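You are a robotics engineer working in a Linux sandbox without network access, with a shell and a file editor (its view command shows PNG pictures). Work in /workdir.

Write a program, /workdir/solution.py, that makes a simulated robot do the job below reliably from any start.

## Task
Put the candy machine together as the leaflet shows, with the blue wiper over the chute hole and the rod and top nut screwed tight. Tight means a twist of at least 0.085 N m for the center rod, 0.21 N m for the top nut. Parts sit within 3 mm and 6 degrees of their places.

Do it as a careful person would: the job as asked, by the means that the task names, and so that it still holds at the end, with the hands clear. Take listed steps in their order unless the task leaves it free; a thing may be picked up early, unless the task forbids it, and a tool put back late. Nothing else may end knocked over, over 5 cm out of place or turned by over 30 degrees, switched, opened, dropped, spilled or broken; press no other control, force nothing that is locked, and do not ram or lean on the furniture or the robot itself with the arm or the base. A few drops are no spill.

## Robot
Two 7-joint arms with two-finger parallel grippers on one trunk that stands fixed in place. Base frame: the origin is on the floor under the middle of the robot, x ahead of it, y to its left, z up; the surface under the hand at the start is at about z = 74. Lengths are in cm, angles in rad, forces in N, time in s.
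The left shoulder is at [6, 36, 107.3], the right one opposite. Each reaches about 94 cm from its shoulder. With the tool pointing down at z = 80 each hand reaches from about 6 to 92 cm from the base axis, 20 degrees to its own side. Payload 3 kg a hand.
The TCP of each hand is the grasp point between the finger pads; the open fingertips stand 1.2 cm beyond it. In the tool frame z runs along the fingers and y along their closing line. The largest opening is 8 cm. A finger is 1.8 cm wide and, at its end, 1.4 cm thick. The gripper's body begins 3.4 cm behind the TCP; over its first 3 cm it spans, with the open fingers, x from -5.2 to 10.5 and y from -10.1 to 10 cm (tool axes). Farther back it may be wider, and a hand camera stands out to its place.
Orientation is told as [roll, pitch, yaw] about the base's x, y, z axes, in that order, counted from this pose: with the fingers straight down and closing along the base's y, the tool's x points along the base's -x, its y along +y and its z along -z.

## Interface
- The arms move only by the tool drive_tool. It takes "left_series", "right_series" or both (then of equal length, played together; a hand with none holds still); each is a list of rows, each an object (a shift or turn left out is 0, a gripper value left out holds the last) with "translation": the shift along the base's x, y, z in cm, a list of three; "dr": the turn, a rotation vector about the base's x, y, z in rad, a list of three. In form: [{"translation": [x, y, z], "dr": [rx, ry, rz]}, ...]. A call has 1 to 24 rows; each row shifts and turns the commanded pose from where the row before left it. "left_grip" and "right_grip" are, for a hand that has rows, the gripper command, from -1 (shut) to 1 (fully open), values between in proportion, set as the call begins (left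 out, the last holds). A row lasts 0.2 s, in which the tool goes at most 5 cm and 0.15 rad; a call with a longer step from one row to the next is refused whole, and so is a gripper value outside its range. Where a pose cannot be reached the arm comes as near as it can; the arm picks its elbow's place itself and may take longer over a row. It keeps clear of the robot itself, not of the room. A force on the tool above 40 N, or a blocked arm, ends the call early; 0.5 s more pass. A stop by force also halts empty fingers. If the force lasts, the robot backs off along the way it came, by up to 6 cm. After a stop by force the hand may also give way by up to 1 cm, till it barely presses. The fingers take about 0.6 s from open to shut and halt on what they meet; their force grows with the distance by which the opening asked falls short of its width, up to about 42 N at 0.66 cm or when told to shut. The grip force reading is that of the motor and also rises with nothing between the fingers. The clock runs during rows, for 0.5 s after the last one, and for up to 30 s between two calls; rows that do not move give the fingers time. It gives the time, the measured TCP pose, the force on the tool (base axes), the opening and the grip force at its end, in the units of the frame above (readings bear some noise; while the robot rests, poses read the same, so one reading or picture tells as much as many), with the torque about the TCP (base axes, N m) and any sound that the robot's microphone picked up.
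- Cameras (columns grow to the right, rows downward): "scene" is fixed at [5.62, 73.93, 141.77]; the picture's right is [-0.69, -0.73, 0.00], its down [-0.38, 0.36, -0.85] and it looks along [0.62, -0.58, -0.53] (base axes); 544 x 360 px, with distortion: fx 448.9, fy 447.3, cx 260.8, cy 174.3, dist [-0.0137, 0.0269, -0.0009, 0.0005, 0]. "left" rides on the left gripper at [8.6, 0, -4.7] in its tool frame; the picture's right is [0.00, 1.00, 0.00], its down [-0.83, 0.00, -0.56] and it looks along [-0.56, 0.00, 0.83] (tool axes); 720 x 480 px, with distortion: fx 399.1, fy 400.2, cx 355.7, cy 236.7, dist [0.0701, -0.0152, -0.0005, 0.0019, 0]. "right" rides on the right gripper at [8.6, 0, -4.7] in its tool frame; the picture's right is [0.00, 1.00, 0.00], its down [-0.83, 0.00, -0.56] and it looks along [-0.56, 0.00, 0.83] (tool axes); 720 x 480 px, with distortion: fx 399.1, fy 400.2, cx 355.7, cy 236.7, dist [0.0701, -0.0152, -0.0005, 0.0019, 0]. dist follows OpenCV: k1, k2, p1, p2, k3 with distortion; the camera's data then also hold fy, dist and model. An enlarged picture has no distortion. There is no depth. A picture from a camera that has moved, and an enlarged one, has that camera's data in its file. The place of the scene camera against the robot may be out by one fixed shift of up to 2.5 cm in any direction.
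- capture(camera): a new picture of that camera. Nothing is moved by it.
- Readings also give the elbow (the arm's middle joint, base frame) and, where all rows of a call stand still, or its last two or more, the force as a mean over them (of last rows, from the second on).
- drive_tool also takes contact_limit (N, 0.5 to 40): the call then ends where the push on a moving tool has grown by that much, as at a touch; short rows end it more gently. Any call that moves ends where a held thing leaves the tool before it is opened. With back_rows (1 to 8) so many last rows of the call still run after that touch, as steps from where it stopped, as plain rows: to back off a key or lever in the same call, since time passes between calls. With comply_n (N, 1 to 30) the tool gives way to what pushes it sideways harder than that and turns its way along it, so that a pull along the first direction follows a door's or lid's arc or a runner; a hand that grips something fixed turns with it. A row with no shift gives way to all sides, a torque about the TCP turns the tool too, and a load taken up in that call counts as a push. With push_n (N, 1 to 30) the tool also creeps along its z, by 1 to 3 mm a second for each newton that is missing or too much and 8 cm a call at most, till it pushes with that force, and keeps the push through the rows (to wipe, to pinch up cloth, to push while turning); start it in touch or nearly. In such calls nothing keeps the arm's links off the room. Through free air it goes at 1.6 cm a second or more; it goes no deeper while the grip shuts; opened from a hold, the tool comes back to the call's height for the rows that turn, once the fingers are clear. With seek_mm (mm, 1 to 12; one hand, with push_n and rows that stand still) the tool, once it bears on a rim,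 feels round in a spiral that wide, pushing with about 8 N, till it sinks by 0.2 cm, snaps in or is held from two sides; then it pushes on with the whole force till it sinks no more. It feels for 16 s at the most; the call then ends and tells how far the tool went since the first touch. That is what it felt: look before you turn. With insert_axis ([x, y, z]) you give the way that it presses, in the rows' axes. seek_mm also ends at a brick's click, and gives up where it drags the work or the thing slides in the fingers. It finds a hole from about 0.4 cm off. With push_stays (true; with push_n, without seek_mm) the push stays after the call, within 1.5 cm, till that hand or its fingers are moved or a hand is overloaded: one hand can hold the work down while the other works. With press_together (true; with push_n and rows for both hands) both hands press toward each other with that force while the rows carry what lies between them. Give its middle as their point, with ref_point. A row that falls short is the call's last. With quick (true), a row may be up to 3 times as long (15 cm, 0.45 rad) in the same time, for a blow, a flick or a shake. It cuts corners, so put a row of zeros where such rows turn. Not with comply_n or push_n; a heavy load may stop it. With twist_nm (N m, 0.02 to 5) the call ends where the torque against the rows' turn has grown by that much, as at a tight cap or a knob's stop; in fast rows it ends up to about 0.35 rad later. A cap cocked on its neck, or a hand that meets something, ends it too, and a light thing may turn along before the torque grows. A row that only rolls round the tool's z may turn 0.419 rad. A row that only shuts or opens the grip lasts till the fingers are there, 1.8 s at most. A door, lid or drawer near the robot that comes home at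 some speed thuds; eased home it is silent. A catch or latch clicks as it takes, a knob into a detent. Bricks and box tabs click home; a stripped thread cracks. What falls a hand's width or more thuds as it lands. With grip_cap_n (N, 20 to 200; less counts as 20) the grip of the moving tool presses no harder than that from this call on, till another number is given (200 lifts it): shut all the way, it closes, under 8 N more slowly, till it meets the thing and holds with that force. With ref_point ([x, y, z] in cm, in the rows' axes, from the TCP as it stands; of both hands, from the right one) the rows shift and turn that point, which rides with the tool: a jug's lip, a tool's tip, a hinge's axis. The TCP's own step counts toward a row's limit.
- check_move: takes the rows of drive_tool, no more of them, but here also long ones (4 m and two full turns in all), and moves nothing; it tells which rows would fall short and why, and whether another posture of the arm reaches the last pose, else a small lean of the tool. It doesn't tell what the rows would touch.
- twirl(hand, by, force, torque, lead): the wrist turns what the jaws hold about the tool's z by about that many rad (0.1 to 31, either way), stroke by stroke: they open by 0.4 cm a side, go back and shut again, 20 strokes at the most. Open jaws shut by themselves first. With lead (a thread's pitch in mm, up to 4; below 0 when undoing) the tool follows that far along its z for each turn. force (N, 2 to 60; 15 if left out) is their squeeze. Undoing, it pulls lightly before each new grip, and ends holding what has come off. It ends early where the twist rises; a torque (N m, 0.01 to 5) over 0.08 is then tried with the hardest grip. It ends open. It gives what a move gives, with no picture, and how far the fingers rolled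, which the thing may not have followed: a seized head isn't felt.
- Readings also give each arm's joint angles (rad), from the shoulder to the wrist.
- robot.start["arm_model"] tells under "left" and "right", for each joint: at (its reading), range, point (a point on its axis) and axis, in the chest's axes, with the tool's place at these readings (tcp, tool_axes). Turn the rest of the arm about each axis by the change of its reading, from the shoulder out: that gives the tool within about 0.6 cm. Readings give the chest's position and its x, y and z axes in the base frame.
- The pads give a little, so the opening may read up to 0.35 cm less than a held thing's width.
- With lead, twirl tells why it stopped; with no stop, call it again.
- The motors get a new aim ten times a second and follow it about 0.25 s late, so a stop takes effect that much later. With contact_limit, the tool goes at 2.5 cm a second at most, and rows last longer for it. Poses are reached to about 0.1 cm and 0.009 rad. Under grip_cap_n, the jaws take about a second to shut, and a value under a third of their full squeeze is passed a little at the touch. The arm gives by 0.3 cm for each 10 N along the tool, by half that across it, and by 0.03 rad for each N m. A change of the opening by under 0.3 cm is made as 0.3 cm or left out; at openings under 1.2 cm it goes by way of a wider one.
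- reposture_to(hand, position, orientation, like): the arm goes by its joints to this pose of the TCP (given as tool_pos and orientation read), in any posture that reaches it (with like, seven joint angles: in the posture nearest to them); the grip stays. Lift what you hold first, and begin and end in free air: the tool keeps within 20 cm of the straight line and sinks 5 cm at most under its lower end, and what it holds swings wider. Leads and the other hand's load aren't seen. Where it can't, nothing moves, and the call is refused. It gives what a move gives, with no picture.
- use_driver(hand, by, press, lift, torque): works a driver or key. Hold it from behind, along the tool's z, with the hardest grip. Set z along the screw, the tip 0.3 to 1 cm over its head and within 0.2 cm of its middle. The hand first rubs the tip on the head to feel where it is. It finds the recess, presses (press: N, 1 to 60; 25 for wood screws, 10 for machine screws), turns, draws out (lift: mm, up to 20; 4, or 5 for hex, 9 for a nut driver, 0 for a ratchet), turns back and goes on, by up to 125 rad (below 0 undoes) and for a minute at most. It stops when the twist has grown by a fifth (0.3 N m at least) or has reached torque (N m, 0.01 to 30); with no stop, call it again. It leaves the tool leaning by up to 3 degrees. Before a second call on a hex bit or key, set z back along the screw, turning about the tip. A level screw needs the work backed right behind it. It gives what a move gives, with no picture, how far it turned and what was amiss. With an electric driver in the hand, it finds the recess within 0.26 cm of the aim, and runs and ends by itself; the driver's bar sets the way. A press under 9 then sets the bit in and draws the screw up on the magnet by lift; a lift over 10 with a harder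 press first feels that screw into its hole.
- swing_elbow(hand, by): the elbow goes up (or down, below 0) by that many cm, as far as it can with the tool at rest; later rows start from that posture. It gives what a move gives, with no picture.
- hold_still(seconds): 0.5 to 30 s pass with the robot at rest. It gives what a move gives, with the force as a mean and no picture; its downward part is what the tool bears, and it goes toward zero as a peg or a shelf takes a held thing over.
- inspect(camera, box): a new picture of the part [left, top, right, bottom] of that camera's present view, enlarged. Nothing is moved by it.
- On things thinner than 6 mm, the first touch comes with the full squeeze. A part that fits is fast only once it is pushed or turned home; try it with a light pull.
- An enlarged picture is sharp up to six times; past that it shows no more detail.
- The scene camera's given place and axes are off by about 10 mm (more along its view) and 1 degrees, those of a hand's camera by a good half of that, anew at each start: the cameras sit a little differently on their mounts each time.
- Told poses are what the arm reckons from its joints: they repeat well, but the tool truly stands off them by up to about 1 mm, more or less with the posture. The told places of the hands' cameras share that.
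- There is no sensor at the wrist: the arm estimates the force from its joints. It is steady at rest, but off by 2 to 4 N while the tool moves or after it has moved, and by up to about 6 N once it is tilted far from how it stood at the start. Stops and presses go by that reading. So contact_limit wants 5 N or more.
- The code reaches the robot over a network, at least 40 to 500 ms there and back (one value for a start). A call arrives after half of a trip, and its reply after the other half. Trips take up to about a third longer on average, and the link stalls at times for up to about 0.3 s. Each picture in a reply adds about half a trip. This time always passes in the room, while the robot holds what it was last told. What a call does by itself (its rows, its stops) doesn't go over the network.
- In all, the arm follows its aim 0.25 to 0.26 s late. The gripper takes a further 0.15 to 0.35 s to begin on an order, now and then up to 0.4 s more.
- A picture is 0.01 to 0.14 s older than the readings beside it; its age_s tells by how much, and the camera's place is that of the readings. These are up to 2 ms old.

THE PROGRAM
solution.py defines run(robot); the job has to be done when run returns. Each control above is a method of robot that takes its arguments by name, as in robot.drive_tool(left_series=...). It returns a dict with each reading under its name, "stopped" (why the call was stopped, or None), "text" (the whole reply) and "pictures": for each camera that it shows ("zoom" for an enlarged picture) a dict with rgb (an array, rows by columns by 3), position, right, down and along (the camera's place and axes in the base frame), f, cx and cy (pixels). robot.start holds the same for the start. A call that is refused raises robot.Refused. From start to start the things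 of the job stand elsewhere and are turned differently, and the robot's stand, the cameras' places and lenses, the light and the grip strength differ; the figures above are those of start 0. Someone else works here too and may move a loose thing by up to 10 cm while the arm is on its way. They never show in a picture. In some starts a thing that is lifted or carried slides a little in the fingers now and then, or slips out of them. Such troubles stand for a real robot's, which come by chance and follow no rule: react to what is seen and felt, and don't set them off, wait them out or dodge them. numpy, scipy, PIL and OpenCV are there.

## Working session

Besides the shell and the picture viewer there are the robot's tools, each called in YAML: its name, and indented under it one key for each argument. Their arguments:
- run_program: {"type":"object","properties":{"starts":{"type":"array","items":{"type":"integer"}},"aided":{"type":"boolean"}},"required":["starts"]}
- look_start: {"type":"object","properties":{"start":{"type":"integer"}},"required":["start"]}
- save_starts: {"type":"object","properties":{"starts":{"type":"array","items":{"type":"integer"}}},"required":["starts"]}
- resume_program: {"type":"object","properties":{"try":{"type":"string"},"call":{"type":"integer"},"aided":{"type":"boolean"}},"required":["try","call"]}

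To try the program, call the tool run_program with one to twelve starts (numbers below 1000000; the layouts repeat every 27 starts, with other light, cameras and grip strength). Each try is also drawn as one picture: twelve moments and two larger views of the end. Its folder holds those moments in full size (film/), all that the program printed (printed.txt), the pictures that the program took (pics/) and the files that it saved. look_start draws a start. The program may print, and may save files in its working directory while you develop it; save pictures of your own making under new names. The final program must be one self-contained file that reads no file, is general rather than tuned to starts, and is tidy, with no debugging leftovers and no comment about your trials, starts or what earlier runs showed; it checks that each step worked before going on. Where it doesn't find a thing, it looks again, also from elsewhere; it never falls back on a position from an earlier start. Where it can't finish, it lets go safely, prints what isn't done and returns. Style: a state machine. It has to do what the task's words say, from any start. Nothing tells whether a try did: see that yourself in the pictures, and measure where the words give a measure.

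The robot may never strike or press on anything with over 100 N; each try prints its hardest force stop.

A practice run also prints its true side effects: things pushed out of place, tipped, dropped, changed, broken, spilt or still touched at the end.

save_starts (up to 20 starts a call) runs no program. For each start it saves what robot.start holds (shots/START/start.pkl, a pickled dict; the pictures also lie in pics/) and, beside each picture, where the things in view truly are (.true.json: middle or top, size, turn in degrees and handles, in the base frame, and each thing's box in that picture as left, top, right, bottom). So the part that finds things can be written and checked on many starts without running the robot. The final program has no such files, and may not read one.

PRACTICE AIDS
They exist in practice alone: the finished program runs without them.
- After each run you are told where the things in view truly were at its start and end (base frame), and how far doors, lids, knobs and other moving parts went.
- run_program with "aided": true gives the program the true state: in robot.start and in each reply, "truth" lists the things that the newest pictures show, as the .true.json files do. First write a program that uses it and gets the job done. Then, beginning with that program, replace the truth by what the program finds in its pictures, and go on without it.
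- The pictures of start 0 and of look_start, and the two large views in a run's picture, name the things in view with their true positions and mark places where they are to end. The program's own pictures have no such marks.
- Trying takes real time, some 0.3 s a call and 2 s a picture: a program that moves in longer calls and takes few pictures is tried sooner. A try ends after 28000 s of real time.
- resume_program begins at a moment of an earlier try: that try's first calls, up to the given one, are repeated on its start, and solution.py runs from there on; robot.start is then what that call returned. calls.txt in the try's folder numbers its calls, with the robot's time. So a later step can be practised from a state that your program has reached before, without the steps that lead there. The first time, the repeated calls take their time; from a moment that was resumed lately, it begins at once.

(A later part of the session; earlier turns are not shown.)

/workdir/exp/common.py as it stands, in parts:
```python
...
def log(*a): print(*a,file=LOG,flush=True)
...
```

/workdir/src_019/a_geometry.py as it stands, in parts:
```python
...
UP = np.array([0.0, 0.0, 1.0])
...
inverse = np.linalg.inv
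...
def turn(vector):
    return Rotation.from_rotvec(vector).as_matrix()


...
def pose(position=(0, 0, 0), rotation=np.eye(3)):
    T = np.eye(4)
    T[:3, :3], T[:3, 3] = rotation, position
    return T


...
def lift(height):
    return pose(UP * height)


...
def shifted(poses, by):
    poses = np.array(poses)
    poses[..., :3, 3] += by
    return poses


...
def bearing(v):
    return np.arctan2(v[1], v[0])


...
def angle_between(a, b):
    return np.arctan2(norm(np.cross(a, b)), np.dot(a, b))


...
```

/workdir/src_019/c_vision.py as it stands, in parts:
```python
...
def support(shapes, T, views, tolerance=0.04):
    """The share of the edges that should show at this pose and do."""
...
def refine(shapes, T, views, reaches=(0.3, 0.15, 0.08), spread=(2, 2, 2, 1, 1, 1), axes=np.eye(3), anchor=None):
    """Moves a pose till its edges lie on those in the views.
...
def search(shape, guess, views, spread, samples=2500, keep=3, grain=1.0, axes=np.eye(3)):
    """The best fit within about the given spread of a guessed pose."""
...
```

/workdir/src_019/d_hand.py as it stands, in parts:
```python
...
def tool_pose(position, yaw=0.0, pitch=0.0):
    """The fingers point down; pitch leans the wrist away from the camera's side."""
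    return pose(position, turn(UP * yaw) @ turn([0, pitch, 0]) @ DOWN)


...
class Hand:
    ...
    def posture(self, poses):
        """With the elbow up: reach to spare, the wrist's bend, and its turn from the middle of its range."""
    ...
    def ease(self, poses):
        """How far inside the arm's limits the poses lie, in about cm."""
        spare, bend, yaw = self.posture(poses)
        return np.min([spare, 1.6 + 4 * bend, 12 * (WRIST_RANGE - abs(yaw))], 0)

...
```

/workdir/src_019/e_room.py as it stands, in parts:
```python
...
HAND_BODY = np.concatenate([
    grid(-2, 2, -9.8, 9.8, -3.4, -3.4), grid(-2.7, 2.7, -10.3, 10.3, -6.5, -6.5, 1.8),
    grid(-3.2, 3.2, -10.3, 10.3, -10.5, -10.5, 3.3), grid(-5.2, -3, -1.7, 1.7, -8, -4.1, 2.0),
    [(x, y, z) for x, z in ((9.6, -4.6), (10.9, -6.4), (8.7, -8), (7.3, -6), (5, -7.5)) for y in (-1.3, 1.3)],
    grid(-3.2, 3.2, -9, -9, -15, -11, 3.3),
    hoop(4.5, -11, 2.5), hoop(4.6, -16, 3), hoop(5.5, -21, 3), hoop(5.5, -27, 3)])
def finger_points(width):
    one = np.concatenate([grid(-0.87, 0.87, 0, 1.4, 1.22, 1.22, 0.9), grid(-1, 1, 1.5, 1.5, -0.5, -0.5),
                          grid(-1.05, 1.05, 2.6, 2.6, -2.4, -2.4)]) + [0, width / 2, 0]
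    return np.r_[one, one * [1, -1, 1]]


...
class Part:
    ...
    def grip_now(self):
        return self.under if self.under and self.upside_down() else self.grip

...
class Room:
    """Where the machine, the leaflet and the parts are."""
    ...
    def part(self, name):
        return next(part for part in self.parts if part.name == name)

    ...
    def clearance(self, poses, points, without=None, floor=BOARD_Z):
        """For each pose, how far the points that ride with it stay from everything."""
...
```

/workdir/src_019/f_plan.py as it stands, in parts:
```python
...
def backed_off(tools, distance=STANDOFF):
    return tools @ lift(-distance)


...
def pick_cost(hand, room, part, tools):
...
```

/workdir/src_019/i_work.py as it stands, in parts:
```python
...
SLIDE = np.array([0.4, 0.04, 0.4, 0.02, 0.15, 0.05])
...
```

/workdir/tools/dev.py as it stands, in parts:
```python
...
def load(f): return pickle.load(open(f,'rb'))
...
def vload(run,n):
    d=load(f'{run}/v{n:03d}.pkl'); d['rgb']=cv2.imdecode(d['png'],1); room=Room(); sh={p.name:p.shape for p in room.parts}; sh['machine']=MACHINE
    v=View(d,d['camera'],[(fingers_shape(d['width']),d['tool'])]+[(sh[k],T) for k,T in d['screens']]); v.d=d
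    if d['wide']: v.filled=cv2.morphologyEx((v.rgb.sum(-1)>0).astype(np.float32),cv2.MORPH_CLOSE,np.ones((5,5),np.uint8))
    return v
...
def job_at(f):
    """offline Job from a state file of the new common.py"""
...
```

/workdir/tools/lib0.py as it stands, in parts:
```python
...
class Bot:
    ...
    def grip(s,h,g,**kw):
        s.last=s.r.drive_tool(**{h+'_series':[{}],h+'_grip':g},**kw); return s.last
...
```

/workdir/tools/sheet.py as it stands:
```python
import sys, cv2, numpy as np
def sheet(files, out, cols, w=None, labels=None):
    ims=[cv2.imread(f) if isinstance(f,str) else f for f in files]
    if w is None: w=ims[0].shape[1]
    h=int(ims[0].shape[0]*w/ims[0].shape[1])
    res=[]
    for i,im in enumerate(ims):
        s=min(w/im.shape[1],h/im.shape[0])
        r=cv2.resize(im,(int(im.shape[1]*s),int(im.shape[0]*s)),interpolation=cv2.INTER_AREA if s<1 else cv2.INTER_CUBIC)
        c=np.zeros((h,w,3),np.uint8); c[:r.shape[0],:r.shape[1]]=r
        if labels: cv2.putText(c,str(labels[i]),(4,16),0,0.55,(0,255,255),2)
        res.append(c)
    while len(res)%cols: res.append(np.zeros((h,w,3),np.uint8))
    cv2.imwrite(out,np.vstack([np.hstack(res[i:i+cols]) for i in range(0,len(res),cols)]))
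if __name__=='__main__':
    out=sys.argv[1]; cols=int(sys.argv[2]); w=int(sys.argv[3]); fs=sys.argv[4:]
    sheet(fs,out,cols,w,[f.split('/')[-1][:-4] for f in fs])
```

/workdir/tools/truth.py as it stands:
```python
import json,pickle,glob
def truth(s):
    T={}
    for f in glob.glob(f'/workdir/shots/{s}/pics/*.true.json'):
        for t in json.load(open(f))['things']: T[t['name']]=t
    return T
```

```bash
cd /workdir; cat exp/e11.py; grep -n "== SCREW nut" -A75 runs/019_start9/log.txt | grep -E "twist_nm|SEAT|==" | cut -c1-230; echo; cat runs/021_start9/log.txt | cut -c1-200 | head -70
```

```text
def tr(robot,side):
    T=robot.capture(camera=side)['truth']; T=T['things'] if isinstance(T,dict) and 'things' in T else T
    if isinstance(T,dict): T=[t for v in T.values() for t in (v['things'] if isinstance(v,dict) else v)]
    return {t['name'][-8:]:(t['yaw'],t['centre'][2]) for t in T if t['name'] in ('center rod','candy machine base','top nut','globe lid','globe','wiper')}
def run(robot):
    robot=Counting(robot); job,state=resume(robot); w=job.worker; part=job.part
    stroke=w.reach_round(part,plan_strokes(w.hands,w.room,part)); h=stroke.hand; start=h.pose
    at=lambda a: pose(start[:3,3],turn(-a*UP)@start[:3,:3])
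    def mz(n=1,s=1.0):
        out=[]
        for _ in range(n): h.rest(s); out.append(h.torque[2])
        return np.array(out)
    def goto(a,b,step=0.1,**k):
        n=max(1,int(np.ceil(abs(b-a)/step))); return _drive(h,[at(a+(b-a)*i/n) for i in range(1,n+1)],**k)
    def now(): return -turn_of(h.measured@inverse(start))[2]
    log('open 0.5s',mz(6,0.5),'3s',mz(4,3)); log(h.reply['text']); log(tr(robot,h.side))
    for a in np.arange(0,1.5,0.25): goto(a,a+0.25); log('free',round(now(),2),mz(2,1.5))
    goto(1.5,0,0.14); log('free back',mz(2,1.5))
    h.set_width(0,grip_cap_n=200); log('shut',mz(2,1.5),h.reply[h.side+'_grip_force'])
    for a in np.arange(0,1.5,0.075): goto(a,a+0.075); log('fwd',round(now(),2),mz(2,1.5),h.force.round(1),tr(robot,h.side))
    h.set_width(part.grip.width+1); log('opened',mz(2,1.5),tr(robot,h.side)); goto(1.5,0,0.14)
    for cap in (0.2,0.25,0.3,0.4,0.5):
        h.set_width(0,grip_cap_n=200); m0=mz(1,1.5); r=goto(0,1.7,0.14,twist_nm=cap); a=now(); m1=mz(1,1.5); h.set_width(part.grip.width+1)
        log('cap',cap,'stop' if r else 'ran',round(a,2),m0,m1,mz(1,1.5),tr(robot,h.side)); goto(a,0,0.14)
    log(h.reply['text'])
    goto(0,1.5,0.14); log('free fwd',mz(2,1.5)); h.set_width(0,grip_cap_n=200); log('shut',mz(2,1.5))
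    for a in np.arange(1.5,0.9,-0.04): goto(a,a-0.04); log('rev',round(now(),2),mz(2,1.5),tr(robot,h.side))
    h.set_width(part.grip.width+1); log('opened',mz(2,1.5),tr(robot,h.side)); goto(0.9,0,0.14)
    h.set_width(0,grip_cap_n=200); log('shut',mz(2,1.5))
    for a in np.arange(0,1.0,0.05): goto(a,a+0.05); log('fwd',round(now(),2),mz(2,1.5),tr(robot,h.side))
    h.set_width(part.grip.width+1); log('opened',mz(2,1.5),tr(robot,h.side)); h.back_off(6)
541:== SCREW nut call 567 t=896
556-    l drive24 twist_nm=0.3 c581 t=924 at [74.    0.24 98.23] w=2.69 g=27 F=[ 3.4 -1.3 -0.7] M=[0.28 0.29 0.04] off [ 0.03 -0.03  0.  ]  
560-    l drive24 twist_nm=0.3 c586 t=941 at [74.01  0.25 98.13] w=2.62 g=27 F=[ 6.5 -4.1 -0.4] M=[0.22 0.18 0.05] off [ 0.04 -0.02 -0.04]  
564-    l drive24 twist_nm=0.3 c591 t=956 at [74.03  0.25 98.05] w=2.71 g=27 F=[ 6.  -2.9 -0.3] M=[ 0.1   0.11 -0.09] off [ 0.06 -0.02 -0.07]  
568-    l drive24 twist_nm=0.3 c596 t=971 at [73.98  0.26 98.01] w=2.68 g=27 F=[ 1.5 -1.  -0.1] M=[ 0.11  0.32 -0.05] off [ 0.01 -0.01 -0.06]  
572-    l drive24 twist_nm=0.3 c601 t=986 at [73.99  0.24 97.96] w=2.62 g=27 F=[ 5.4 -0.3 -0.5] M=[0.05 0.14 0.09] off [ 0.02 -0.03 -0.05]  
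576-    l drive24 twist_nm=0.3 c606 t=1000 at [73.99  0.25 97.95] w=2.71 g=27 F=[ 4.6 -1.  -0.9] M=[ 0.16  0.21 -0.11] off [ 0.02 -0.02 -0.01]  
580-    l drive24 twist_nm=0.3 c611 t=1015 at [73.99  0.25 97.91] w=2.68 g=27 F=[ 4.5 -1.2 -0.2] M=[0.23 0.21 0.07] off [ 0.02 -0.02  0.  ]  
584-    l drive24 twist_nm=0.3 c616 t=1031 at [73.99  0.25 97.84] w=2.62 g=26 F=[ 5.4 -1.   0. ] M=[ 0.06  0.27 -0.12] off [ 0.02 -0.02 -0.01]  
588-    l drive24 twist_nm=0.3 c621 t=1047 at [74.01  0.26 97.76] w=2.71 g=27 F=[ 5.3 -1.2 -0.9] M=[ 0.12  0.28 -0.06] off [ 0.04 -0.01 -0.04]  
592-    l drive24 twist_nm=0.3 c626 t=1062 at [73.99  0.23 97.73] w=2.68 g=27 F=[ 2.6 -1.8  0.5] M=[ 0.12  0.36 -0.02] off [ 0.02 -0.04 -0.02]  
596-    l drive24 twist_nm=0.3 c631 t=1077 at [73.98  0.26 97.71] w=2.62 g=26 F=[ 2.2 -0.9 -0.1] M=[-0.02  0.37  0.  ] off [ 0.01 -0.01  0.02]  
600-    l drive24 twist_nm=0.3 c636 t=1089 at [73.93  0.33 97.7 ] w=2.71 g=28 F=[ 0.7 -1.6 -2.2] M=[ 0.19  0.23 -0.06] off [-0.04  0.06  0.02] STOP stopped in row 10 (left hand): the torque grew by the amount asked 
604-    l drive24 twist_nm=0.3 c640 t=1096 at [73.93  0.27 97.69] w=2.72 g=27 F=[ 0.7 -1.9 -0.8] M=[ 0.2   0.18 -0.1 ] off [-0.04 -0.    0.01] STOP stopped in row 3 (left hand): the torque grew by the amount asked 
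608-== CHECK nut call 643 t=1101
612-  SEAT nut [0.06  0.068 0.003]
613-== CHOOSE nut call 649 t=1105
614-== FIND dish call 649 t=1105

 > reach_round nut
    l drive1 left_grip=0.1499999999999999 c651 t=1108 at [ 73.95   0.29 103.66] w=4.62 g=0 F=[ 0.9  0.4 -2.4] M=[-0.01  0.23 -0.12] off [-0.02  0.02 -0.02]  
    r drive1 right_grip=0.1499999999999999 c652 t=1109 at [ 41.05 -33.99 112.25] w=4.56 g=0 F=[ 3.4 -2.  -2.9] M=[ 0.13  0.32 -0.2 ] off [ 0.04 -0.   -0.05]  
    l drive2  c654 t=1111 at [ 73.96   0.29 103.66] w=4.62 g=0 F=[ 0.9  0.4 -2.3] M=[-0.01  0.26 -0.13] off [ 0.03  0.04 -0.06]  
    l go True [ 73.9   0.3 103.7] lean 0 yaw -0 off 0.07 swing 9 j=[ 0.4  0.8  0.2  0.9 -0.2  1.4  0.5]
  refine nut v[108] s=0.91 [73.941  0.238 95.854] lean 0.1@27 yaw 105.7 d [ 0.016 -0.016 -0.015] r [-0. -0. -0.] (0.1s)
    l drive10 contact_limit=7.0 c657 t=1115 at [73.95  0.3  99.21] w=4.62 g=0 F=[ 1.7 -1.1 -0.6] M=[0.37 0.28 0.06] off [0.01 0.06 0.01]  
    l drive3 contact_limit=7.0 c658 t=1116 at [73.97  0.23 98.52] w=4.62 g=0 F=[ 0.9 -0.8 -0.9] M=[0.24 0.26 0.05] off [0.03 0.03 0.02]  
    l drive3 contact_limit=7.0 c659 t=1118 at [73.93  0.19 98.1 ] w=4.62 g=0 F=[ 1.3 -0.5 -0.7] M=[0.24 0.33 0.07] off [ 0.01 -0.01  0.05]  
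    l drive3 contact_limit=7.0 c660 t=1119 at [74.01  0.25 97.73] w=4.62 g=0 F=[ 1.1 -0.6 -0.2] M=[0.22 0.27 0.11] off [0.08 0.01 0.03]  
open 0.5s [0.09 0.11 0.13 0.11 0.12 0.1 ] 3s [0.13 0.1  0.1  0.1 ]
t: 1141.4
left_tool_pos: [74.0, 0.24, 97.75]
left_orientation: [-0.002, 0.0, 0.003]
left_force: [1.2, -0.6, -0.4]
left_mean force: [1.18, -0.63, -0.43]
left_wrist_torque: [0.22, 0.28, 0.1]
left_width: 4.62
left_grip_force: 0.0
left_joint angles: [0.365, 0.843, 0.202, 1.051, -0.157, 1.262, 0.552]
left_elbow: [32.49, 24.1, 122.31]
right_tool_pos: [41.05, -33.99, 112.25]
right_orientation: [-0.004, 0.195, 0.433]
right_force: [3.8, -1.9, -2.7]
right_mean force: [3.78, -1.88, -2.78]
right_wrist_torque: [0.09, 0.37, -0.2]
right_width: 4.56
right_grip_force: 0.0
right_joint angles: [-0.056, -0.532, 0.127, 2.428, -0.012, 1.424, -0.382]
right_elbow: [-2.91, -34.5, 138.7]
chest position: [0.01, 0.01, 107.3]
chest axes: [[1.0, 0.0, 0.0], [0.0, 1.0, 0.0], [0.0, 0.0, 1.0]]
{'wiper': (-90.0, 85.1), 'globe': (126.0, 89.2), 'lobe lid': (-66.0, 95.0), 'nter rod': (118.0, 91.5), 'top nut': (-69.0, 96.9), 'ine base': (-90.0, 80.5)}
free 0.24 [0.02 0.01]
free 0.49 [-0.12 -0.11]
free 0.75 [-0.08 -0.09]
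free 0.99 [0.01 0.01]
free 1.24 [0.04 0.05]
free 1.49 [-0.02 -0.02]
free back [-0.12 -0.14]
    l drive1 left_grip=-1.0 grip_cap_n=200 c693 t=1186 at [73.91  0.24 97.69] w=2.63 g=27 F=[ 0.2  0.2 -0.5] M=[ 0.16  0.32 -0.14] off [-0.02  0.   -0.01]  
shut [-0.13 -0.11] 26.6
fwd 0.06 [-0.03 -0.05] [ 1.2  0.3 -0.4] {'wiper': (-90.0, 85.1), 'globe': (126.0, 89.2), 'lobe lid': (-66.0, 95.0), 'nter rod': (118.0, 91.5), 'top nut': (-73.0, 96.9), 'ine base': (-90.0, 80.5)}
fwd 0.13 [-0.02 -0.06] [ 1.1  0.3 -0.9] {'wiper': (-90.0, 85.1), 'globe': (126.0, 89.2), 'lobe lid': (-66.0, 95.0), 'nter rod': (118.0, 91.5), 'top nut': (-77.0, 96.9), 'ine base': (-90.0, 80.5)}
fwd 0.21 [0.06 0.04] [ 1.2 -0.2 -1.2] {'wiper': (-90.0, 85.1), 'globe': (126.0, 89.2), 'lobe lid': (-66.0, 95.0), 'nter rod': (118.0, 91.5), 'top nut': (-82.0, 96.9), 'ine base': (-90.0, 80.5)}
fwd 0.29 [0.08 0.08] [ 0.9  0.5 -1.3] {'wiper': (-90.0, 85.1), 'globe': (126.0, 89.2), 'lobe lid': (-66.0, 95.0), 'nter rod': (118.0, 91.5), 'top nut': (-86.0, 96.9), 'ine base': (-90.0, 80.5)}
fwd 0.36 [0.11 0.07] [ 0.5 -0.1 -1.5] {'wiper': (-90.0, 85.1), 'globe': (126.0, 89.2), 'lobe lid': (-66.0, 95.0), 'nter rod': (118.0, 91.5), 'top nut': (-90.0, 96.9), 'ine base': (-90.0, 80.5)}
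fwd 0.44 [0.17 0.1 ] [-1.7  1.9 -1.7] {'wiper': (-90.0, 85.1), 'globe': (126.0, 89.2), 'lobe lid': (-66.0, 95.0), 'nter rod': (118.0, 91.5), 'top nut': (-95.0, 96.9), 'ine base': (-90.0, 80.5)}
fwd 0.51 [0.06 0.03] [ 0.6 -0.6 -2. ] {'wiper': (-90.0, 85.1), 'globe': (126.0, 89.2), 'lobe lid': (-66.0, 95.0), 'nter rod': (118.0, 91.5), 'top nut': (-99.0, 96.9), 'ine base': (-90.0, 80.5)}
fwd 0.58 [0.03 0.02] [-1.5  1.7 -1.9] {'wiper': (-90.0, 85.1), 'globe': (126.0, 89.2), 'lobe lid': (-67.0, 95.0), 'nter rod': (118.0, 91.5), 'top nut': (-103.0, 96.9), 'ine base': (-90.0, 80.5)}
fwd 0.66 [0.04 0.02] [-0.9  1.5 -2. ] {'wiper': (-90.0, 85.1), 'globe': (126.0, 89.2), 'lobe lid': (-67.0, 95.0), 'nter rod': (118.0, 91.5), 'top nut': (-107.0, 96.9), 'ine base': (-90.0, 80.5)}
fwd 0.74 [ 0.01 -0.01] [ 0.9 -1.1 -2.1] {'wiper': (-90.0, 85.1), 'globe': (126.0, 89.2), 'lobe lid': (-67.0, 95.0), 'nter rod': (118.0, 91.5), 'top nut': (-112.0, 96.9), 'ine base': (-90.0, 80.5)}
fwd 0.81 [0.07 0.04] [ 1.1 -0.9 -1.3] {'wiper': (-90.0, 85.1), 'globe': (126.0, 89.2), 'lobe lid': (-67.0, 95.0), 'nter rod': (118.0, 91.5), 'top nut': (-116.0, 96.9), 'ine base': (-90.0, 80.5)}
fwd 0.88 [0.19 0.1 ] [ 1.  -1.2 -1.5] {'wiper': (-90.0, 85.1), 'globe': (126.0, 89.2), 'lobe lid': (-67.0, 95.0), 'nter rod': (118.0, 91.5), 'top nut': (-120.0, 96.9), 'ine base': (-90.0, 80.5)}
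fwd 0.96 [0.12 0.08] [ 1.  -1.9 -1. ] {'wiper': (-90.0, 85.1), 'globe': (126.0, 89.2), 'lobe lid': (-67.0, 95.0), 'nter rod': (118.0, 91.5), 'top nut': (-124.0, 96.9), 'ine base': (-90.0, 80.5)}
fwd 1.03 [0.09 0.05] [ 0.6 -0.6 -1.8] {'wiper': (-90.0, 85.1), 'globe': (126.0, 89.2), 'lobe lid': (-67.0, 95.0), 'nter rod': (118.0, 91.5), 'top nut': (-129.0, 96.9), 'ine base': (-90.0, 80.5)}
fwd 1.1 [0.13 0.07] [ 0.6 -1.2 -1.7] {'wiper': (-90.0, 85.1), 'globe': (126.0, 89.2), 'lobe lid': (-67.0, 95.0), 'nter rod': (118.0, 91.5), 'top nut': (-133.0, 96.9), 'ine base': (-90.0, 80.5)}
fwd 1.18 [0.12 0.1 ] [ 0.4 -0.9 -0.7] {'wiper': (-90.0, 85.1), 'globe': (126.0, 89.2), 'lobe lid': (-67.0, 95.0), 'nter rod': (118.0, 91.5), 'top nut': (-137.0, 96.9), 'ine base': (-90.0, 80.5)}
fwd 1.25 [0.11 0.07] [ 1.   2.1 -0.8] {'wiper': (-90.0, 85.1), 'globe': (126.0, 89.2), 'lobe lid': (-67.0, 95.0), 'nter rod': (118.0, 91.5), 'top nut': (-140.0, 96.9), 'ine base': (-91.0, 80.6)}
fwd 1.33 [0.2  0.12] [ 3.8 -0.1 -1.3] {'wiper': (-90.0, 85.1), 'globe': (126.0, 89.2), 'lobe lid': (-68.0, 95.0), 'nter rod': (118.0, 91.5), 'top nut': (-143.0, 96.9), 'ine base': (-91.0, 80.5)}
fwd 1.41 [0.14 0.08] [ 0.  -1.2 -1.7] {'wiper': (-90.0, 85.1), 'globe': (126.0, 89.2), 'lobe lid': (-68.0, 95.0), 'nter rod': (118.0, 91.5), 'top nut': (-143.0, 96.9), 'ine base': (-91.0, 80.5)}
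fwd 1.48 [0.06 0.06] [ 0.  -1.  -1.5] {'wiper': (-90.0, 85.1), 'globe': (126.0, 89.2), 'lobe lid': (-68.0, 95.0), 'nter rod': (118.0, 91.5), 'top nut': (-144.0, 96.9), 'ine base': (-91.0, 80.5)}
    l drive1 left_grip=-0.050000000000000044 c776 t=1306 at [73.92  0.27 97.67] w=3.81 g=0 F=[-0.3 -1.2 -1.4] M=[ 0.16  0.12 -0.03] off [-0.01  0.03 -0.03]  
opened [-0.03 -0.05] {'wiper': (-90.0, 85.1), 'globe': (126.0, 89.2), 'lobe lid': (-68.0, 95.0), 'nter rod': (118.0, 91.5), 'top nut': (-144.0, 96.9), 'ine base': (-91.0, 80.5)}
    l drive1 left_grip=-1.0 grip_cap_n=200 c781 t=1315 at [73.89  0.23 97.66] w=2.62 g=27 F=[ 0.7 -0.4 -0.8] M=[0.14 0.31 0.02] off [-0.04 -0.01 -0.04]  
    l drive1 left_grip=-0.050000000000000044 c785 t=1322 at [73.91  0.23 97.66] w=3.82 g=0 F=[ 1.9 -0.3 -0.1] M=[0.04 0.37 0.06] off [ 0.   -0.01  0.  ]  
cap 0.2 stop 0.0 [0.03] [-0.01] [0.03] {'wiper': (-90.0, 85.1), 'globe': (126.0, 89.2), 'lobe lid': (-68.0, 95.0), 'nter rod': (118.0, 91.5), 'top nut': (-144.0, 96.9), 'ine base': (-91.0, 80.5)}
    l drive1 left_grip=-1.0 grip_cap_n=200 c789 t=1327 at [73.91  0.23 97.67] w=2.62 g=27 F=[ 1.4 -0.1 -0.2] M=[0.05 0.3  0.06] off [-0.02 -0.01 -0.03]  
    l drive1 left_grip=-0.050000000000000044 c793 t=1333 at [73.92  0.24 97.67] w=3.82 g=0 F=[ 0.6 -0.2 -1.7] M=[-0.08  0.18 -0.05] off [0. 0. 0.]  
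cap 0.25 stop 0.01 [0.06] [-0.1] [-0.05] {'wiper': (-90.0, 85.1), 'globe': (126.0, 89.2), 'lobe lid': (-68.0, 95.0), 'nter rod': (118.0, 91.5), 'top nut': (-144.0, 96.9), 'ine base': (-91.0, 80.5)}
```

```bash
cd /workdir; grep -E "^(cap|rev|fwd|shut|opened|free)" runs/021_start9/log.txt | tail -48 | sed "s/'wiper': (-90.0, 85.1), //; s/'lobe lid'/lid/; s/'nter rod'/rod/; s/'top nut'/nut/; s/'ine base'/base/" | cut -c1-170 | awk 'NR<=8 || NR%2==0'; echo; grep -E "^(cap|rev|fwd|shut|opened|free)" runs/020_start0/log.txt | sed "s/'wiper': (-90.0, 85.1), //; s/'lobe lid'/lid/; s/'nter rod'/rod/; s/'top nut'/nut/; s/'ine base'/base/" | cut -c1-150 | awk 'NR>8 && NR%2==0'
```

```text
fwd 1.41 [0.14 0.08] [ 0.  -1.2 -1.7] {'globe': (126.0, 89.2), lid: (-68.0, 95.0), rod: (118.0, 91.5), nut: (-143.0, 96.9), base: (-91.0, 80.5)}
fwd 1.48 [0.06 0.06] [ 0.  -1.  -1.5] {'globe': (126.0, 89.2), lid: (-68.0, 95.0), rod: (118.0, 91.5), nut: (-144.0, 96.9), base: (-91.0, 80.5)}
opened [-0.03 -0.05] {'globe': (126.0, 89.2), lid: (-68.0, 95.0), rod: (118.0, 91.5), nut: (-144.0, 96.9), base: (-91.0, 80.5)}
cap 0.2 stop 0.0 [0.03] [-0.01] [0.03] {'globe': (126.0, 89.2), lid: (-68.0, 95.0), rod: (118.0, 91.5), nut: (-144.0, 96.9), base: (-91.0, 80.5)}
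cap 0.25 stop 0.01 [0.06] [-0.1] [-0.05] {'globe': (126.0, 89.2), lid: (-68.0, 95.0), rod: (118.0, 91.5), nut: (-144.0, 96.9), base: (-91.0, 80.5)}
cap 0.3 stop 0.03 [-0.06] [-0.13] [-0.11] {'globe': (126.0, 89.2), lid: (-68.0, 95.0), rod: (118.0, 91.5), nut: (-145.0, 96.9), base: (-91.0, 80.5)}
cap 0.4 stop 0.17 [-0.1] [-0.16] [-0.09] {'globe': (126.0, 89.2), lid: (-68.0, 95.0), rod: (118.0, 91.5), nut: (-153.0, 96.9), base: (-91.0, 80.5)}
cap 0.5 stop 0.26 [-0.13] [-0.08] [-0.09] {'globe': (126.0, 89.2), lid: (-68.0, 95.0), rod: (118.0, 91.5), nut: (-159.0, 96.9), base: (-91.0, 80.5)}
shut [-0.23 -0.24]
rev 1.43 [-0.32 -0.24] {'globe': (126.0, 89.2), lid: (-67.0, 95.0), rod: (118.0, 91.5), nut: (-155.0, 96.9), base: (-91.0, 80.5)}
rev 1.35 [-0.24 -0.18] {'globe': (126.0, 89.2), lid: (-67.0, 95.0), rod: (118.0, 91.5), nut: (-150.0, 96.9), base: (-90.0, 80.5)}
rev 1.27 [-0.21 -0.15] {'globe': (126.0, 89.2), lid: (-67.0, 95.0), rod: (118.0, 91.5), nut: (-146.0, 96.9), base: (-90.0, 80.5)}
rev 1.19 [-0.18 -0.18] {'globe': (126.0, 89.2), lid: (-67.0, 95.0), rod: (118.0, 91.5), nut: (-141.0, 96.9), base: (-90.0, 80.5)}
rev 1.11 [-0.28 -0.27] {'globe': (126.0, 89.2), lid: (-67.0, 95.0), rod: (118.0, 91.5), nut: (-137.0, 96.9), base: (-90.0, 80.5)}
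rev 1.03 [-0.32 -0.26] {'globe': (126.0, 89.2), lid: (-66.0, 95.0), rod: (118.0, 91.5), nut: (-132.0, 96.9), base: (-90.0, 80.5)}
rev 0.95 [-0.3  -0.26] {'globe': (126.0, 89.2), lid: (-66.0, 95.0), rod: (118.0, 91.5), nut: (-128.0, 96.9), base: (-90.0, 80.5)}
opened [-0.22 -0.22] {'globe': (126.0, 89.2), lid: (-66.0, 95.0), rod: (118.0, 91.5), nut: (-125.0, 96.9), base: (-90.0, 80.5)}
fwd 0.04 [-0.03 -0.05] {'globe': (126.0, 89.2), lid: (-66.0, 95.0), rod: (118.0, 91.5), nut: (-126.0, 96.9), base: (-90.0, 80.5)}
fwd 0.14 [-0.14 -0.15] {'globe': (126.0, 89.2), lid: (-66.0, 95.0), rod: (118.0, 91.5), nut: (-126.0, 96.9), base: (-90.0, 80.5)}
fwd 0.25 [-0.23 -0.22] {'globe': (126.0, 89.2), lid: (-66.0, 95.0), rod: (118.0, 91.5), nut: (-125.0, 96.9), base: (-90.0, 80.5)}
fwd 0.34 [-0.05 -0.08] {'globe': (126.0, 89.2), lid: (-66.0, 95.0), rod: (118.0, 91.5), nut: (-127.0, 96.9), base: (-90.0, 80.5)}
fwd 0.44 [-0.06 -0.09] {'globe': (126.0, 89.2), lid: (-67.0, 95.0), rod: (118.0, 91.5), nut: (-132.0, 96.9), base: (-90.0, 80.5)}
fwd 0.54 [-0.05 -0.07] {'globe': (126.0, 89.2), lid: (-67.0, 95.0), rod: (118.0, 91.5), nut: (-138.0, 96.9), base: (-90.0, 80.5)}
fwd 0.64 [-0.07 -0.08] {'globe': (126.0, 89.2), lid: (-67.0, 95.0), rod: (118.0, 91.5), nut: (-143.0, 96.9), base: (-91.0, 80.5)}
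fwd 0.74 [0.08 0.  ] {'globe': (126.0, 89.2), lid: (-67.0, 95.0), rod: (118.0, 91.5), nut: (-149.0, 96.9), base: (-91.0, 80.5)}
fwd 0.84 [ 0.05 -0.01] {'globe': (126.0, 89.2), lid: (-67.0, 95.0), rod: (118.0, 91.5), nut: (-154.0, 96.9), base: (-91.0, 80.5)}
fwd 0.94 [0.06 0.  ] {'globe': (126.0, 89.2), lid: (-68.0, 95.0), rod: (118.0, 91.5), nut: (-160.0, 96.9), base: (-91.0, 80.5)}
opened [-0.16 -0.18] {'globe': (126.0, 89.2), lid: (-68.0, 95.0), rod: (118.0, 91.5), nut: (-163.0, 96.9), base: (-91.0, 80.5)}

fwd 0.13 [0.32 0.32] [ 3.1 -2.6  1.2] {'wiper': (-89.0, 85.1), 'globe': (146.0, 80.5), lid: (106.0, 75.7), rod: (134.0, 91.5), nut: (89.0, 75.1), base
fwd 0.28 [0.22 0.12] [ 3.  -2.6  0.9] {'wiper': (-89.0, 85.1), 'globe': (146.0, 80.5), lid: (106.0, 75.7), rod: (134.0, 91.5), nut: (89.0, 75.1), base
fwd 0.43 [0.29 0.17] [ 0.9 -0.8  1.1] {'wiper': (-89.0, 85.1), 'globe': (146.0, 80.5), lid: (106.0, 75.7), rod: (134.0, 91.5), nut: (89.0, 75.1), base
fwd 0.58 [0.38 0.26] [ 0.5 -1.4  1.9] {'wiper': (-89.0, 85.1), 'globe': (146.0, 80.5), lid: (106.0, 75.7), rod: (134.0, 91.5), nut: (89.0, 75.1), base
fwd 0.73 [0.27 0.17] [ 2.5 -1.3  2. ] {'wiper': (-89.0, 85.1), 'globe': (146.0, 80.5), lid: (106.0, 75.7), rod: (134.0, 91.5), nut: (89.0, 75.1), base
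fwd 0.88 [0.22 0.13] [ 0.5 -1.2  1.5] {'wiper': (-89.0, 85.1), 'globe': (146.0, 80.5), lid: (106.0, 75.7), rod: (134.0, 91.5), nut: (89.0, 75.1), base
fwd 1.04 [0.15 0.08] [-0.8  0.   0.3] {'wiper': (-89.0, 85.1), 'globe': (146.0, 80.5), lid: (106.0, 75.7), rod: (134.0, 91.5), nut: (89.0, 75.1), base
fwd 1.18 [0.3  0.21] [ 0.  -0.2  0.9] {'wiper': (-89.0, 85.1), 'globe': (146.0, 80.5), lid: (106.0, 75.7), rod: (134.0, 91.5), nut: (89.0, 75.1), base
fwd 1.33 [0.26 0.18] [0.4 0.3 1.7] {'wiper': (-89.0, 85.1), 'globe': (146.0, 80.5), lid: (106.0, 75.7), rod: (134.0, 91.5), nut: (89.0, 75.1), base: (
fwd 1.49 [0.27 0.19] [ 0.2  0.3 -0.2] {'wiper': (-89.0, 85.1), 'globe': (146.0, 80.5), lid: (106.0, 75.7), rod: (134.0, 91.5), nut: (89.0, 75.1), base
cap 0.2 stop 0.04 [0.02] [0.27] [0.25] {'wiper': (-89.0, 85.1), 'globe': (146.0, 80.5), lid: (106.0, 75.7), rod: (139.0, 91.5), nut: (89.0, 75.1), bas
cap 0.3 stop 0.15 [0.25] [0.17] [0.17] {'wiper': (-89.0, 85.1), 'globe': (146.0, 80.5), lid: (106.0, 75.7), rod: (140.0, 91.5), nut: (89.0, 75.1), bas
cap 0.5 ran 1.69 [0.26] [0.23] [0.03] {'wiper': (-89.0, 85.1), 'globe': (146.0, 80.5), lid: (106.0, 75.7), rod: (134.0, 91.5), nut: (89.0, 75.1), base
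shut [-0.06 -0.09]
rev 1.42 [-0.11 -0.12] {'wiper': (-89.0, 85.1), 'globe': (146.0, 80.5), lid: (106.0, 75.7), rod: (138.0, 91.5), nut: (89.0, 75.1), base: (-91.0, 80.5)
rev 1.34 [-0.13 -0.14] {'wiper': (-89.0, 85.1), 'globe': (146.0, 80.5), lid: (106.0, 75.7), rod: (142.0, 91.5), nut: (89.0, 75.1), base: (-91.0, 80.5)
rev 1.26 [-0.13 -0.12] {'wiper': (-89.0, 85.1), 'globe': (146.0, 80.5), lid: (106.0, 75.7), rod: (147.0, 91.5), nut: (89.0, 75.1), base: (-91.0, 80.5)
rev 1.18 [-0.09 -0.11] {'wiper': (-89.0, 85.1), 'globe': (146.0, 80.5), lid: (106.0, 75.7), rod: (152.0, 91.5), nut: (89.0, 75.1), base: (-91.0, 80.5)
rev 1.1 [0.06 0.07] {'wiper': (-89.0, 85.1), 'globe': (146.0, 80.5), lid: (106.0, 75.7), rod: (158.0, 91.5), nut: (89.0, 75.1), base: (-91.0, 80.5)}
rev 1.02 [-0.02 -0.02] {'wiper': (-89.0, 85.1), 'globe': (146.0, 80.5), lid: (106.0, 75.7), rod: (163.0, 91.5), nut: (89.0, 75.1), base: (-91.0, 80.5)
rev 0.94 [0.04 0.03] {'wiper': (-89.0, 85.1), 'globe': (146.0, 80.5), lid: (106.0, 75.7), rod: (168.0, 91.5), nut: (89.0, 75.1), base: (-91.0, 80.5)}
opened [0.05 0.06] {'wiper': (-89.0, 85.1), 'globe': (146.0, 80.5), lid: (106.0, 75.7), rod: (171.0, 91.5), nut: (89.0, 75.1), base: (-91.0, 80.5)}
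fwd 0.05 [0.15 0.15] {'wiper': (-89.0, 85.1), 'globe': (146.0, 80.5), lid: (106.0, 75.7), rod: (168.0, 91.5), nut: (89.0, 75.1), base: (-91.0, 80.5)}
fwd 0.15 [-0.07 -0.08] {'wiper': (-89.0, 85.1), 'globe': (146.0, 80.5), lid: (106.0, 75.7), rod: (162.0, 91.5), nut: (89.0, 75.1), base: (-91.0, 80.5)
fwd 0.24 [0.05 0.05] {'wiper': (-89.0, 85.1), 'globe': (146.0, 80.5), lid: (106.0, 75.7), rod: (156.0, 91.5), nut: (89.0, 75.1), base: (-91.0, 80.5)}
fwd 0.34 [0.15 0.16] {'wiper': (-89.0, 85.1), 'globe': (146.0, 80.5), lid: (106.0, 75.7), rod: (150.0, 91.5), nut: (89.0, 75.1), base: (-91.0, 80.5)}
fwd 0.44 [0.11 0.11] {'wiper': (-89.0, 85.1), 'globe': (146.0, 80.5), lid: (106.0, 75.7), rod: (144.0, 91.5), nut: (89.0, 75.1), base: (-91.0, 80.5)}
fwd 0.54 [0.05 0.05] {'wiper': (-89.0, 85.1), 'globe': (146.0, 80.5), lid: (106.0, 75.7), rod: (138.0, 91.5), nut: (89.0, 75.1), base: (-91.0, 80.5)}
fwd 0.63 [0.37 0.27] {'wiper': (-89.0, 85.1), 'globe': (146.0, 80.5), lid: (106.0, 75.7), rod: (134.0, 91.5), nut: (89.0, 75.1), base: (-91.0, 80.5)}
fwd 0.73 [0.25 0.14] {'globe': (146.0, 80.5), lid: (106.0, 75.7), rod: (133.0, 91.5), nut: (89.0, 75.1), base: (-91.0, 80.5)}
fwd 0.84 [0.12 0.04] {'globe': (146.0, 80.5), lid: (106.0, 75.7), rod: (133.0, 91.5), nut: (89.0, 75.1), base: (-91.0, 80.5)}
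fwd 0.94 [0.18 0.07] {'globe': (146.0, 80.5), lid: (106.0, 75.7), rod: (133.0, 91.5), nut: (89.0, 75.1), base: (-91.0, 80.5)}
opened [0.07 0.07] {'globe': (146.0, 80.5), lid: (106.0, 75.7), rod: (133.0, 91.5), nut: (89.0, 75.1), base: (-91.0, 80.5)}
```

```bash
cd /workdir; cat exp/e10.py | head -40; cat > /tmp/n3.py <<'E'
from dev import *
for f in ('runs/019_start0/s0448_bring_out_nut.state','runs/019_start2/s0342_bring_out_nut.state'):
    job=job_at(f); room=job.room; part=room.part('nut'); grip=part.grip_now()
    print(f); t=time.time()
    side = part.pose @ lift(grip.z) @ pose(rotation=turn([np.pi * (grip is part.under), 0, 0]))
    P=np.random.default_rng(0).uniform([0,-0.8,-0.2,-0.5,-0.5,0],[2*np.pi,0.8,0.2,0.5,0.5,0.4],(30000,6))
    tools=side@np.array([tool_pose((0,0,h),y,p)@pose((ax,ay,0),turn([r,0,0])) for y,p,r,ax,ay,h in P])
    awk=((P[:,1:]/[0.5,0.15,0.4,0.5,0.3])**2).sum(1)
    for hand in job.worker.hands:
        c=pick_cost(hand,room,part,tools)+awk
        print(hand.side,np.isfinite(c).sum(),time.time()-t)
        for i in np.argsort(c)[:5]:
            if np.isfinite(c[i]):
                lane=np.array([tools[i],backed_off(tools[i],3),backed_off(tools[i],6),shifted(tools[i],1.5*UP)])
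                print('  %.1f'%c[i],np.degrees([bearing((inverse(room.machine)@tools[i])[:3,0]),*P[i,1:3]]).round(),P[i,3:].round(2),'ease',hand.ease(lane).round(1),'bend',hand.posture(lane)[1].min().round(2),'body',room.clearance(lane,HAND_BODY,part).round(1),'fing',room.clearance(tools[i][None],finger_points(4.6),part,0))
E
tools/py /tmp/n3.py
```

```text
def run(robot):
    c=Worker(robot); _room[0]=c.room; L,R=c.hands
    for h in c.hands: h.move(shifted(h.pose,UP*max(0,110-h.pose[2,3]))); h.move(c.home(h))
    def raw(t,dr,n):
        a=L.measured
        for _ in range(n): L.note(robot.drive_tool(left_series=[dict(translation=t,dr=dr)]*24))
        log(t,dr,'asked',np.array(t)*24*n,np.array(dr)*24*n,'got',(L.measured-a)[:3,3],turn_of(L.measured@inverse(a)))
    raw([0.004,0.006,0.014],[0.0004,0.0006,0.0014],4)
    raw([0.104,-0.106,-0.114],[0,0,0],2)
    raw([-0.104,0.106,0.114],[0.0054,0.0056,-0.0104],2)
    raw([0.0,0.0,-0.004],[0.0,0.0,0.02],2)
    raw([0.0,0.0,-0.01],[0.0,0.0,-0.02],2)
    L.pose=L.measured; L.move(c.home(L))
    P=np.array([56,0,104.])
    A=pose(P,turn([-np.pi/2,0,0])@turn(UP*rad(-45))@DOWN); B=pose(P,turn([np.pi/2,0,0])@turn(UP*rad(-45))@DOWN)
    log(L.posture(A),R.posture(B))
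    L.set_width(2.8); R.set_width(4.6)
    for h,T,s in ((L,A,1),(R,B,-1)):
        T=shifted(T,[0,s*12,0]); log(h.can_follow([T])); h.move(T); log(h.joints,h.elbow)
    L.move(A,1.0); log(L.joints,L.elbow)
    for d in (8,6,4,3,2.4,2.0,1.6,1.2):
        T=shifted(B,[0,-d,0]); log(d,robot.check_move(right_series=R.rows([T]))['text'][:300]); R.move(T,0.4,contact_limit=7); log(R.joints,R.elbow,L.measured[:3,3])
    R.set_width(2.8); R.picture(); L.picture(); robot.capture(camera='scene'); L.set_width(4.6); L.shift([0,6,0],1.0)
    for h in c.hands: h.move(c.home(h)); log(h.joints,h.elbow)
runs/019_start0/s0448_bring_out_nut.state
left 0 14.814212560653687
right 0 27.11703085899353
runs/019_start2/s0342_bring_out_nut.state
left 0 3.5352957248687744
right 6 8.90729284286499
  6.3 [163.  23.   6.] [-0.32  0.43  0.35] ease [1.3 2.9 3.7 1.6] bend 0.51 body [0.7 0.6 1.1 1.3] fing [0.263]
  6.6 [-12. -25.  -9.] [-0.21 -0.49  0.29] ease [1.7 3.3 3.1 2. ] bend 0.39 body [0.7 0.9 1.2 0.7] fing [0.246]
  6.7 [-18. -25. -11.] [-0.12 -0.12  0.32] ease [1.7 3.2 3.1 2. ] bend 0.38 body [0.7 1.  1.5 0.7] fing [0.155]
  6.8 [162.  22.   9.] [-0.24  0.29  0.4 ] ease [1.4 3.1 3.5 1.7] bend 0.47 body [0.6 1.2 1.7 1.3] fing [0.176]
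  7.5 [167.  27.  10.] [0.4  0.3  0.13] ease [1.8 3.1 3.  2.1] bend 0.34 body [0.7 0.6 1.  0.7] fing [0.151]
```

```bash
cd /workdir; for r in 1 6 9 22; do echo "-- $r"; grep -E "(search|refine) globe" runs/019_start$r/log.txt | cut -c1-150; done; grep -h "swing" runs/019_start*/log.txt | sed 's/.*swing \([0-9]*\) j.*/\1/' | sort -n | uniq -c | tail -12; grep -h "refine \(machine\|fittedrod\)" runs/019_start*/log.txt | sed 's/.* s=\([0-9.]*\) .*/\1/' | sort -n | awk '{a[NR]=$1} END{print a[1],a[2],a[3],a[5],a[10],a[int(NR/2)],a[NR],NR}'
```

```text
-- 1
  refine globe v[71] s=0.65 [86.862 -8.951 74.983] lean 5.6@30 yaw 0.9 d [ 0.076  0.046 -0.028] r [ 0.3 -0.8 -1.8] (0.2s)
  search globe v[72] s=0.95 [86.002 -8.992 80.183] lean 0.0@11 yaw 1.4 d [ 0.301  0.279 -0.069] r [ 2.8 -4.8  0.4] (0.3s)
  search globe v[73] s=0.62 [ 63.287 -41.159  99.154] lean 2.9@-114 yaw 59.2 d [ 0.212  0.508 -0.299] r [ 2.7 -1.  -2.4] (0.3s)
  search globe v[73] s=0.69 [ 63.412 -41.239  98.9  ] lean 5.4@-106 yaw 64.8 d [ 0.337  0.428 -0.553] r [ 5.2 -1.5  3.3] (0.5s)
  search globe v[76] s=0.70 [ 63.006 -41.862  86.599] lean 4.0@53 yaw 61.5 d [-0.154 -0.14   0.037] r [-3.2  2.5  0.3] (0.4s)
  search globe v[76] s=0.71 [ 62.995 -42.14   86.57 ] lean 7.3@72 yaw 62.2 d [-0.165 -0.418  0.007] r [-6.9  2.4  1.1] (0.5s)
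  refine globe v[81] s=0.72 [ 63.121 -41.565  83.738] lean 0.3@-94 yaw 59.3 d [-0.08   0.131  0.053] r [ 0.5  0.1 -1.8] (0.2s)
-- 6
  refine globe v[71] s=1.04 [82.881 32.788 74.67 ] lean 7.7@1 yaw 0.2 d [ 0.008  0.196 -0.005] r [ 0.3 -0.2 -1.7] (0.2s)
  search globe v[72] s=1.04 [82.348 31.078 79.605] lean 7.4@2 yaw 2.5 d [ 0.031 -0.009  0.026] r [ 0.1 -0.3  2.2] (0.3s)
  search globe v[73] s=0.88 [79.339  0.154 99.266] lean 1.2@-144 yaw -44.3 d [ 0.136  0.045 -0.226] r [ 0.3 -0.8 -0.3] (0.3s)
  search globe v[76] s=0.93 [79.187  0.066 86.849] lean 1.1@24 yaw -43.6 d [-0.221 -0.065  0.295] r [-0.5  1.3  0.7] (0.3s)
  refine globe v[81] s=0.94 [79.274  0.122 83.618] lean 0.1@-101 yaw -47.0 d [ 0.016  0.027 -0.069] r [ 0.1  0.1 -1.8] (0.2s)
-- 9
  refine globe v[77] s=0.92 [75.927 43.726 74.852] lean 9.4@76 yaw 4.5 d [0.043 0.049 0.075] r [ 0.2 -0.1 -0.1] (0.2s)
  search globe v[78] s=0.84 [75.817 43.696 80.357] lean 10.1@74 yaw 4.5 d [-0.06  -0.07   0.005] r [-0.6  0.5  0. ] (0.4s)
  search globe v[79] s=0.77 [73.955  0.282 99.579] lean 1.2@27 yaw -71.9 d [-0.083  0.003 -0.011] r [-0.4  1.4  1. ] (0.3s)
  search globe v[82] s=0.77 [73.968  0.33  86.603] lean 0.2@43 yaw -70.3 d [ 0.041 -0.02  -0.028] r [-0.1 -0.2  2.6] (0.4s)
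  refine globe v[87] s=0.77 [73.958  0.288 83.665] lean 0.0@177 yaw -77.5 d [-0.148  0.031  0.051] r [ 0.1  0.  -4.3] (0.2s)
-- 22
     17 13
     10 14
     18 15
      8 16
     10 17
     10 18
      6 19
      5 20
      1 21
      1 22
      1 23
      1 24
0.51 0.53 0.57 0.57 0.59 0.70 0.88 102
```

```bash
cd /workdir; cat > /tmp/s1.py <<'E'
from dev import *
import re
room=Room()
for run in sorted(glob.glob('runs/019_*')):
    seen=set()
    for l in open(run+'/log.txt'):
        m=re.match(r'  search (\w+) v\[(\d+)\] s=([\d.]+) \[(.*?)\] lean ([\d.]+)@(-?\d+) yaw (\S+) d \[(.*?)\] r \[(.*?)\]',l)
        if not m or m[1] in('machine','other') or m[2] in seen: continue
        seen.add(m[2]); part=room.part(m[1]); n=int(m[2]); v=vload(run,n); f=load(f'{run}/f{n:03d}_search.pkl'); g=f['guess']; ax=v.d['tool'][:3,:3]
        kept=refine(part.shape,g,[v],(0.12,0.08,0.05),SLIDE*[.25,1,.25,.25,.05,.25],ax); slid=search(part.shape,g,[v],SLIDE,1500,grain=0.5,axes=ax)
        def d(f): 
            x=inverse(v.d['tool']); return f"{f.support:.2f} {(x@f.pose-x@g)[:3,3].round(2)} {np.degrees(angle_between(f.pose[:3,2],g[:3,2])):.1f}"
        if slid.support>kept.support+0.02 or kept.support<0.7 or part.name=='globe': print(run[9:],n,part.name,'%.2f'%support(part.shape,g,[v]),'| kept',d(kept),'| slid',d(slid))
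E
tools/py /tmp/s1.py
```

```text
start0 84 globe 0.67 | kept 0.92 [-0.02 -0.08  0.02] 0.2 | slid 0.91 [ 0.14 -0.1   0.  ] 2.2
start0 85 globe 0.78 | kept 0.79 [0.   0.01 0.02] 0.1 | slid 0.82 [0.02 0.05 0.02] 0.7
start0 88 globe 0.84 | kept 0.85 [-0.01  0.    0.  ] 0.1 | slid 0.86 [-0.15  0.02 -0.  ] 2.0
start1 72 globe 0.54 | kept 0.69 [-0.07 -0.11  0.06] 0.6 | slid 0.95 [ 0.31 -0.18  0.21] 5.6
start1 73 globe 0.48 | kept 0.57 [0.   0.03 0.07] 0.2 | slid 0.62 [0.37 0.09 0.49] 2.9
start1 76 globe 0.63 | kept 0.66 [ 0.03  0.   -0.02] 0.1 | slid 0.79 [-0.1   0.09 -0.09] 3.3
start2 70 globe 0.64 | kept 0.79 [ 0.02 -0.02 -0.09] 0.2 | slid 0.86 [ 0.2   0.05 -0.13] 2.2
start2 71 globe 0.82 | kept 0.83 [0.01 0.03 0.01] 0.3 | slid 0.83 [-0.02 -0.04 -0.04] 0.6
start2 74 globe 0.84 | kept 0.85 [ 0.01 -0.01  0.01] 0.1 | slid 0.87 [-0.1  -0.03  0.03] 1.4
start6 32 gear 0.33 | kept 0.37 [ 0.   -0.02 -0.03] 0.0 | slid 0.89 [-0.03 -0.04  0.49] 1.2
start6 49 wiper 0.66 | kept 0.75 [-0.06 -0.    0.01] 0.3 | slid 0.88 [-0.07 -0.    0.01] 0.4
start6 72 globe 1.01 | kept 1.04 [ 0.02  0.02 -0.01] 0.3 | slid 1.04 [ 0.02  0.03 -0.02] 0.3
start6 73 globe 0.87 | kept 0.89 [-0.01 -0.02 -0.  ] 0.2 | slid 0.88 [-0.03 -0.    0.27] 0.9
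start6 76 globe 0.86 | kept 0.90 [-0.05  0.02  0.03] 0.2 | slid 0.93 [ 0.    0.   -0.37] 1.3
start6 109 dish 0.49 | kept 0.81 [-0.04 -0.02 -0.03] 0.2 | slid 0.83 [-0.04 -0.02 -0.03] 0.2
start9 78 globe 0.73 | kept 0.84 [ 0.08  0.02 -0.01] 0.7 | slid 0.84 [ 0.09  0.02 -0.01] 0.8
start9 79 globe 0.74 | kept 0.74 [ 0.    0.   -0.01] 0.0 | slid 0.77 [ 0.08 -0.02 -0.  ] 1.5
start9 82 globe 0.74 | kept 0.77 [-0.03 -0.01  0.02] 0.1 | slid 0.77 [-0.04 -0.01  0.04] 0.2
start9 128 dish 0.74 | kept 0.81 [ 0.01 -0.01  0.01] 0.1 | slid 0.84 [ 0.01 -0.01  0.01] 0.1
start9 129 dish 0.79 | kept 0.78 [-0.02 -0.01  0.  ] 0.2 | slid 0.81 [-0.02 -0.01  0.  ] 0.3
```

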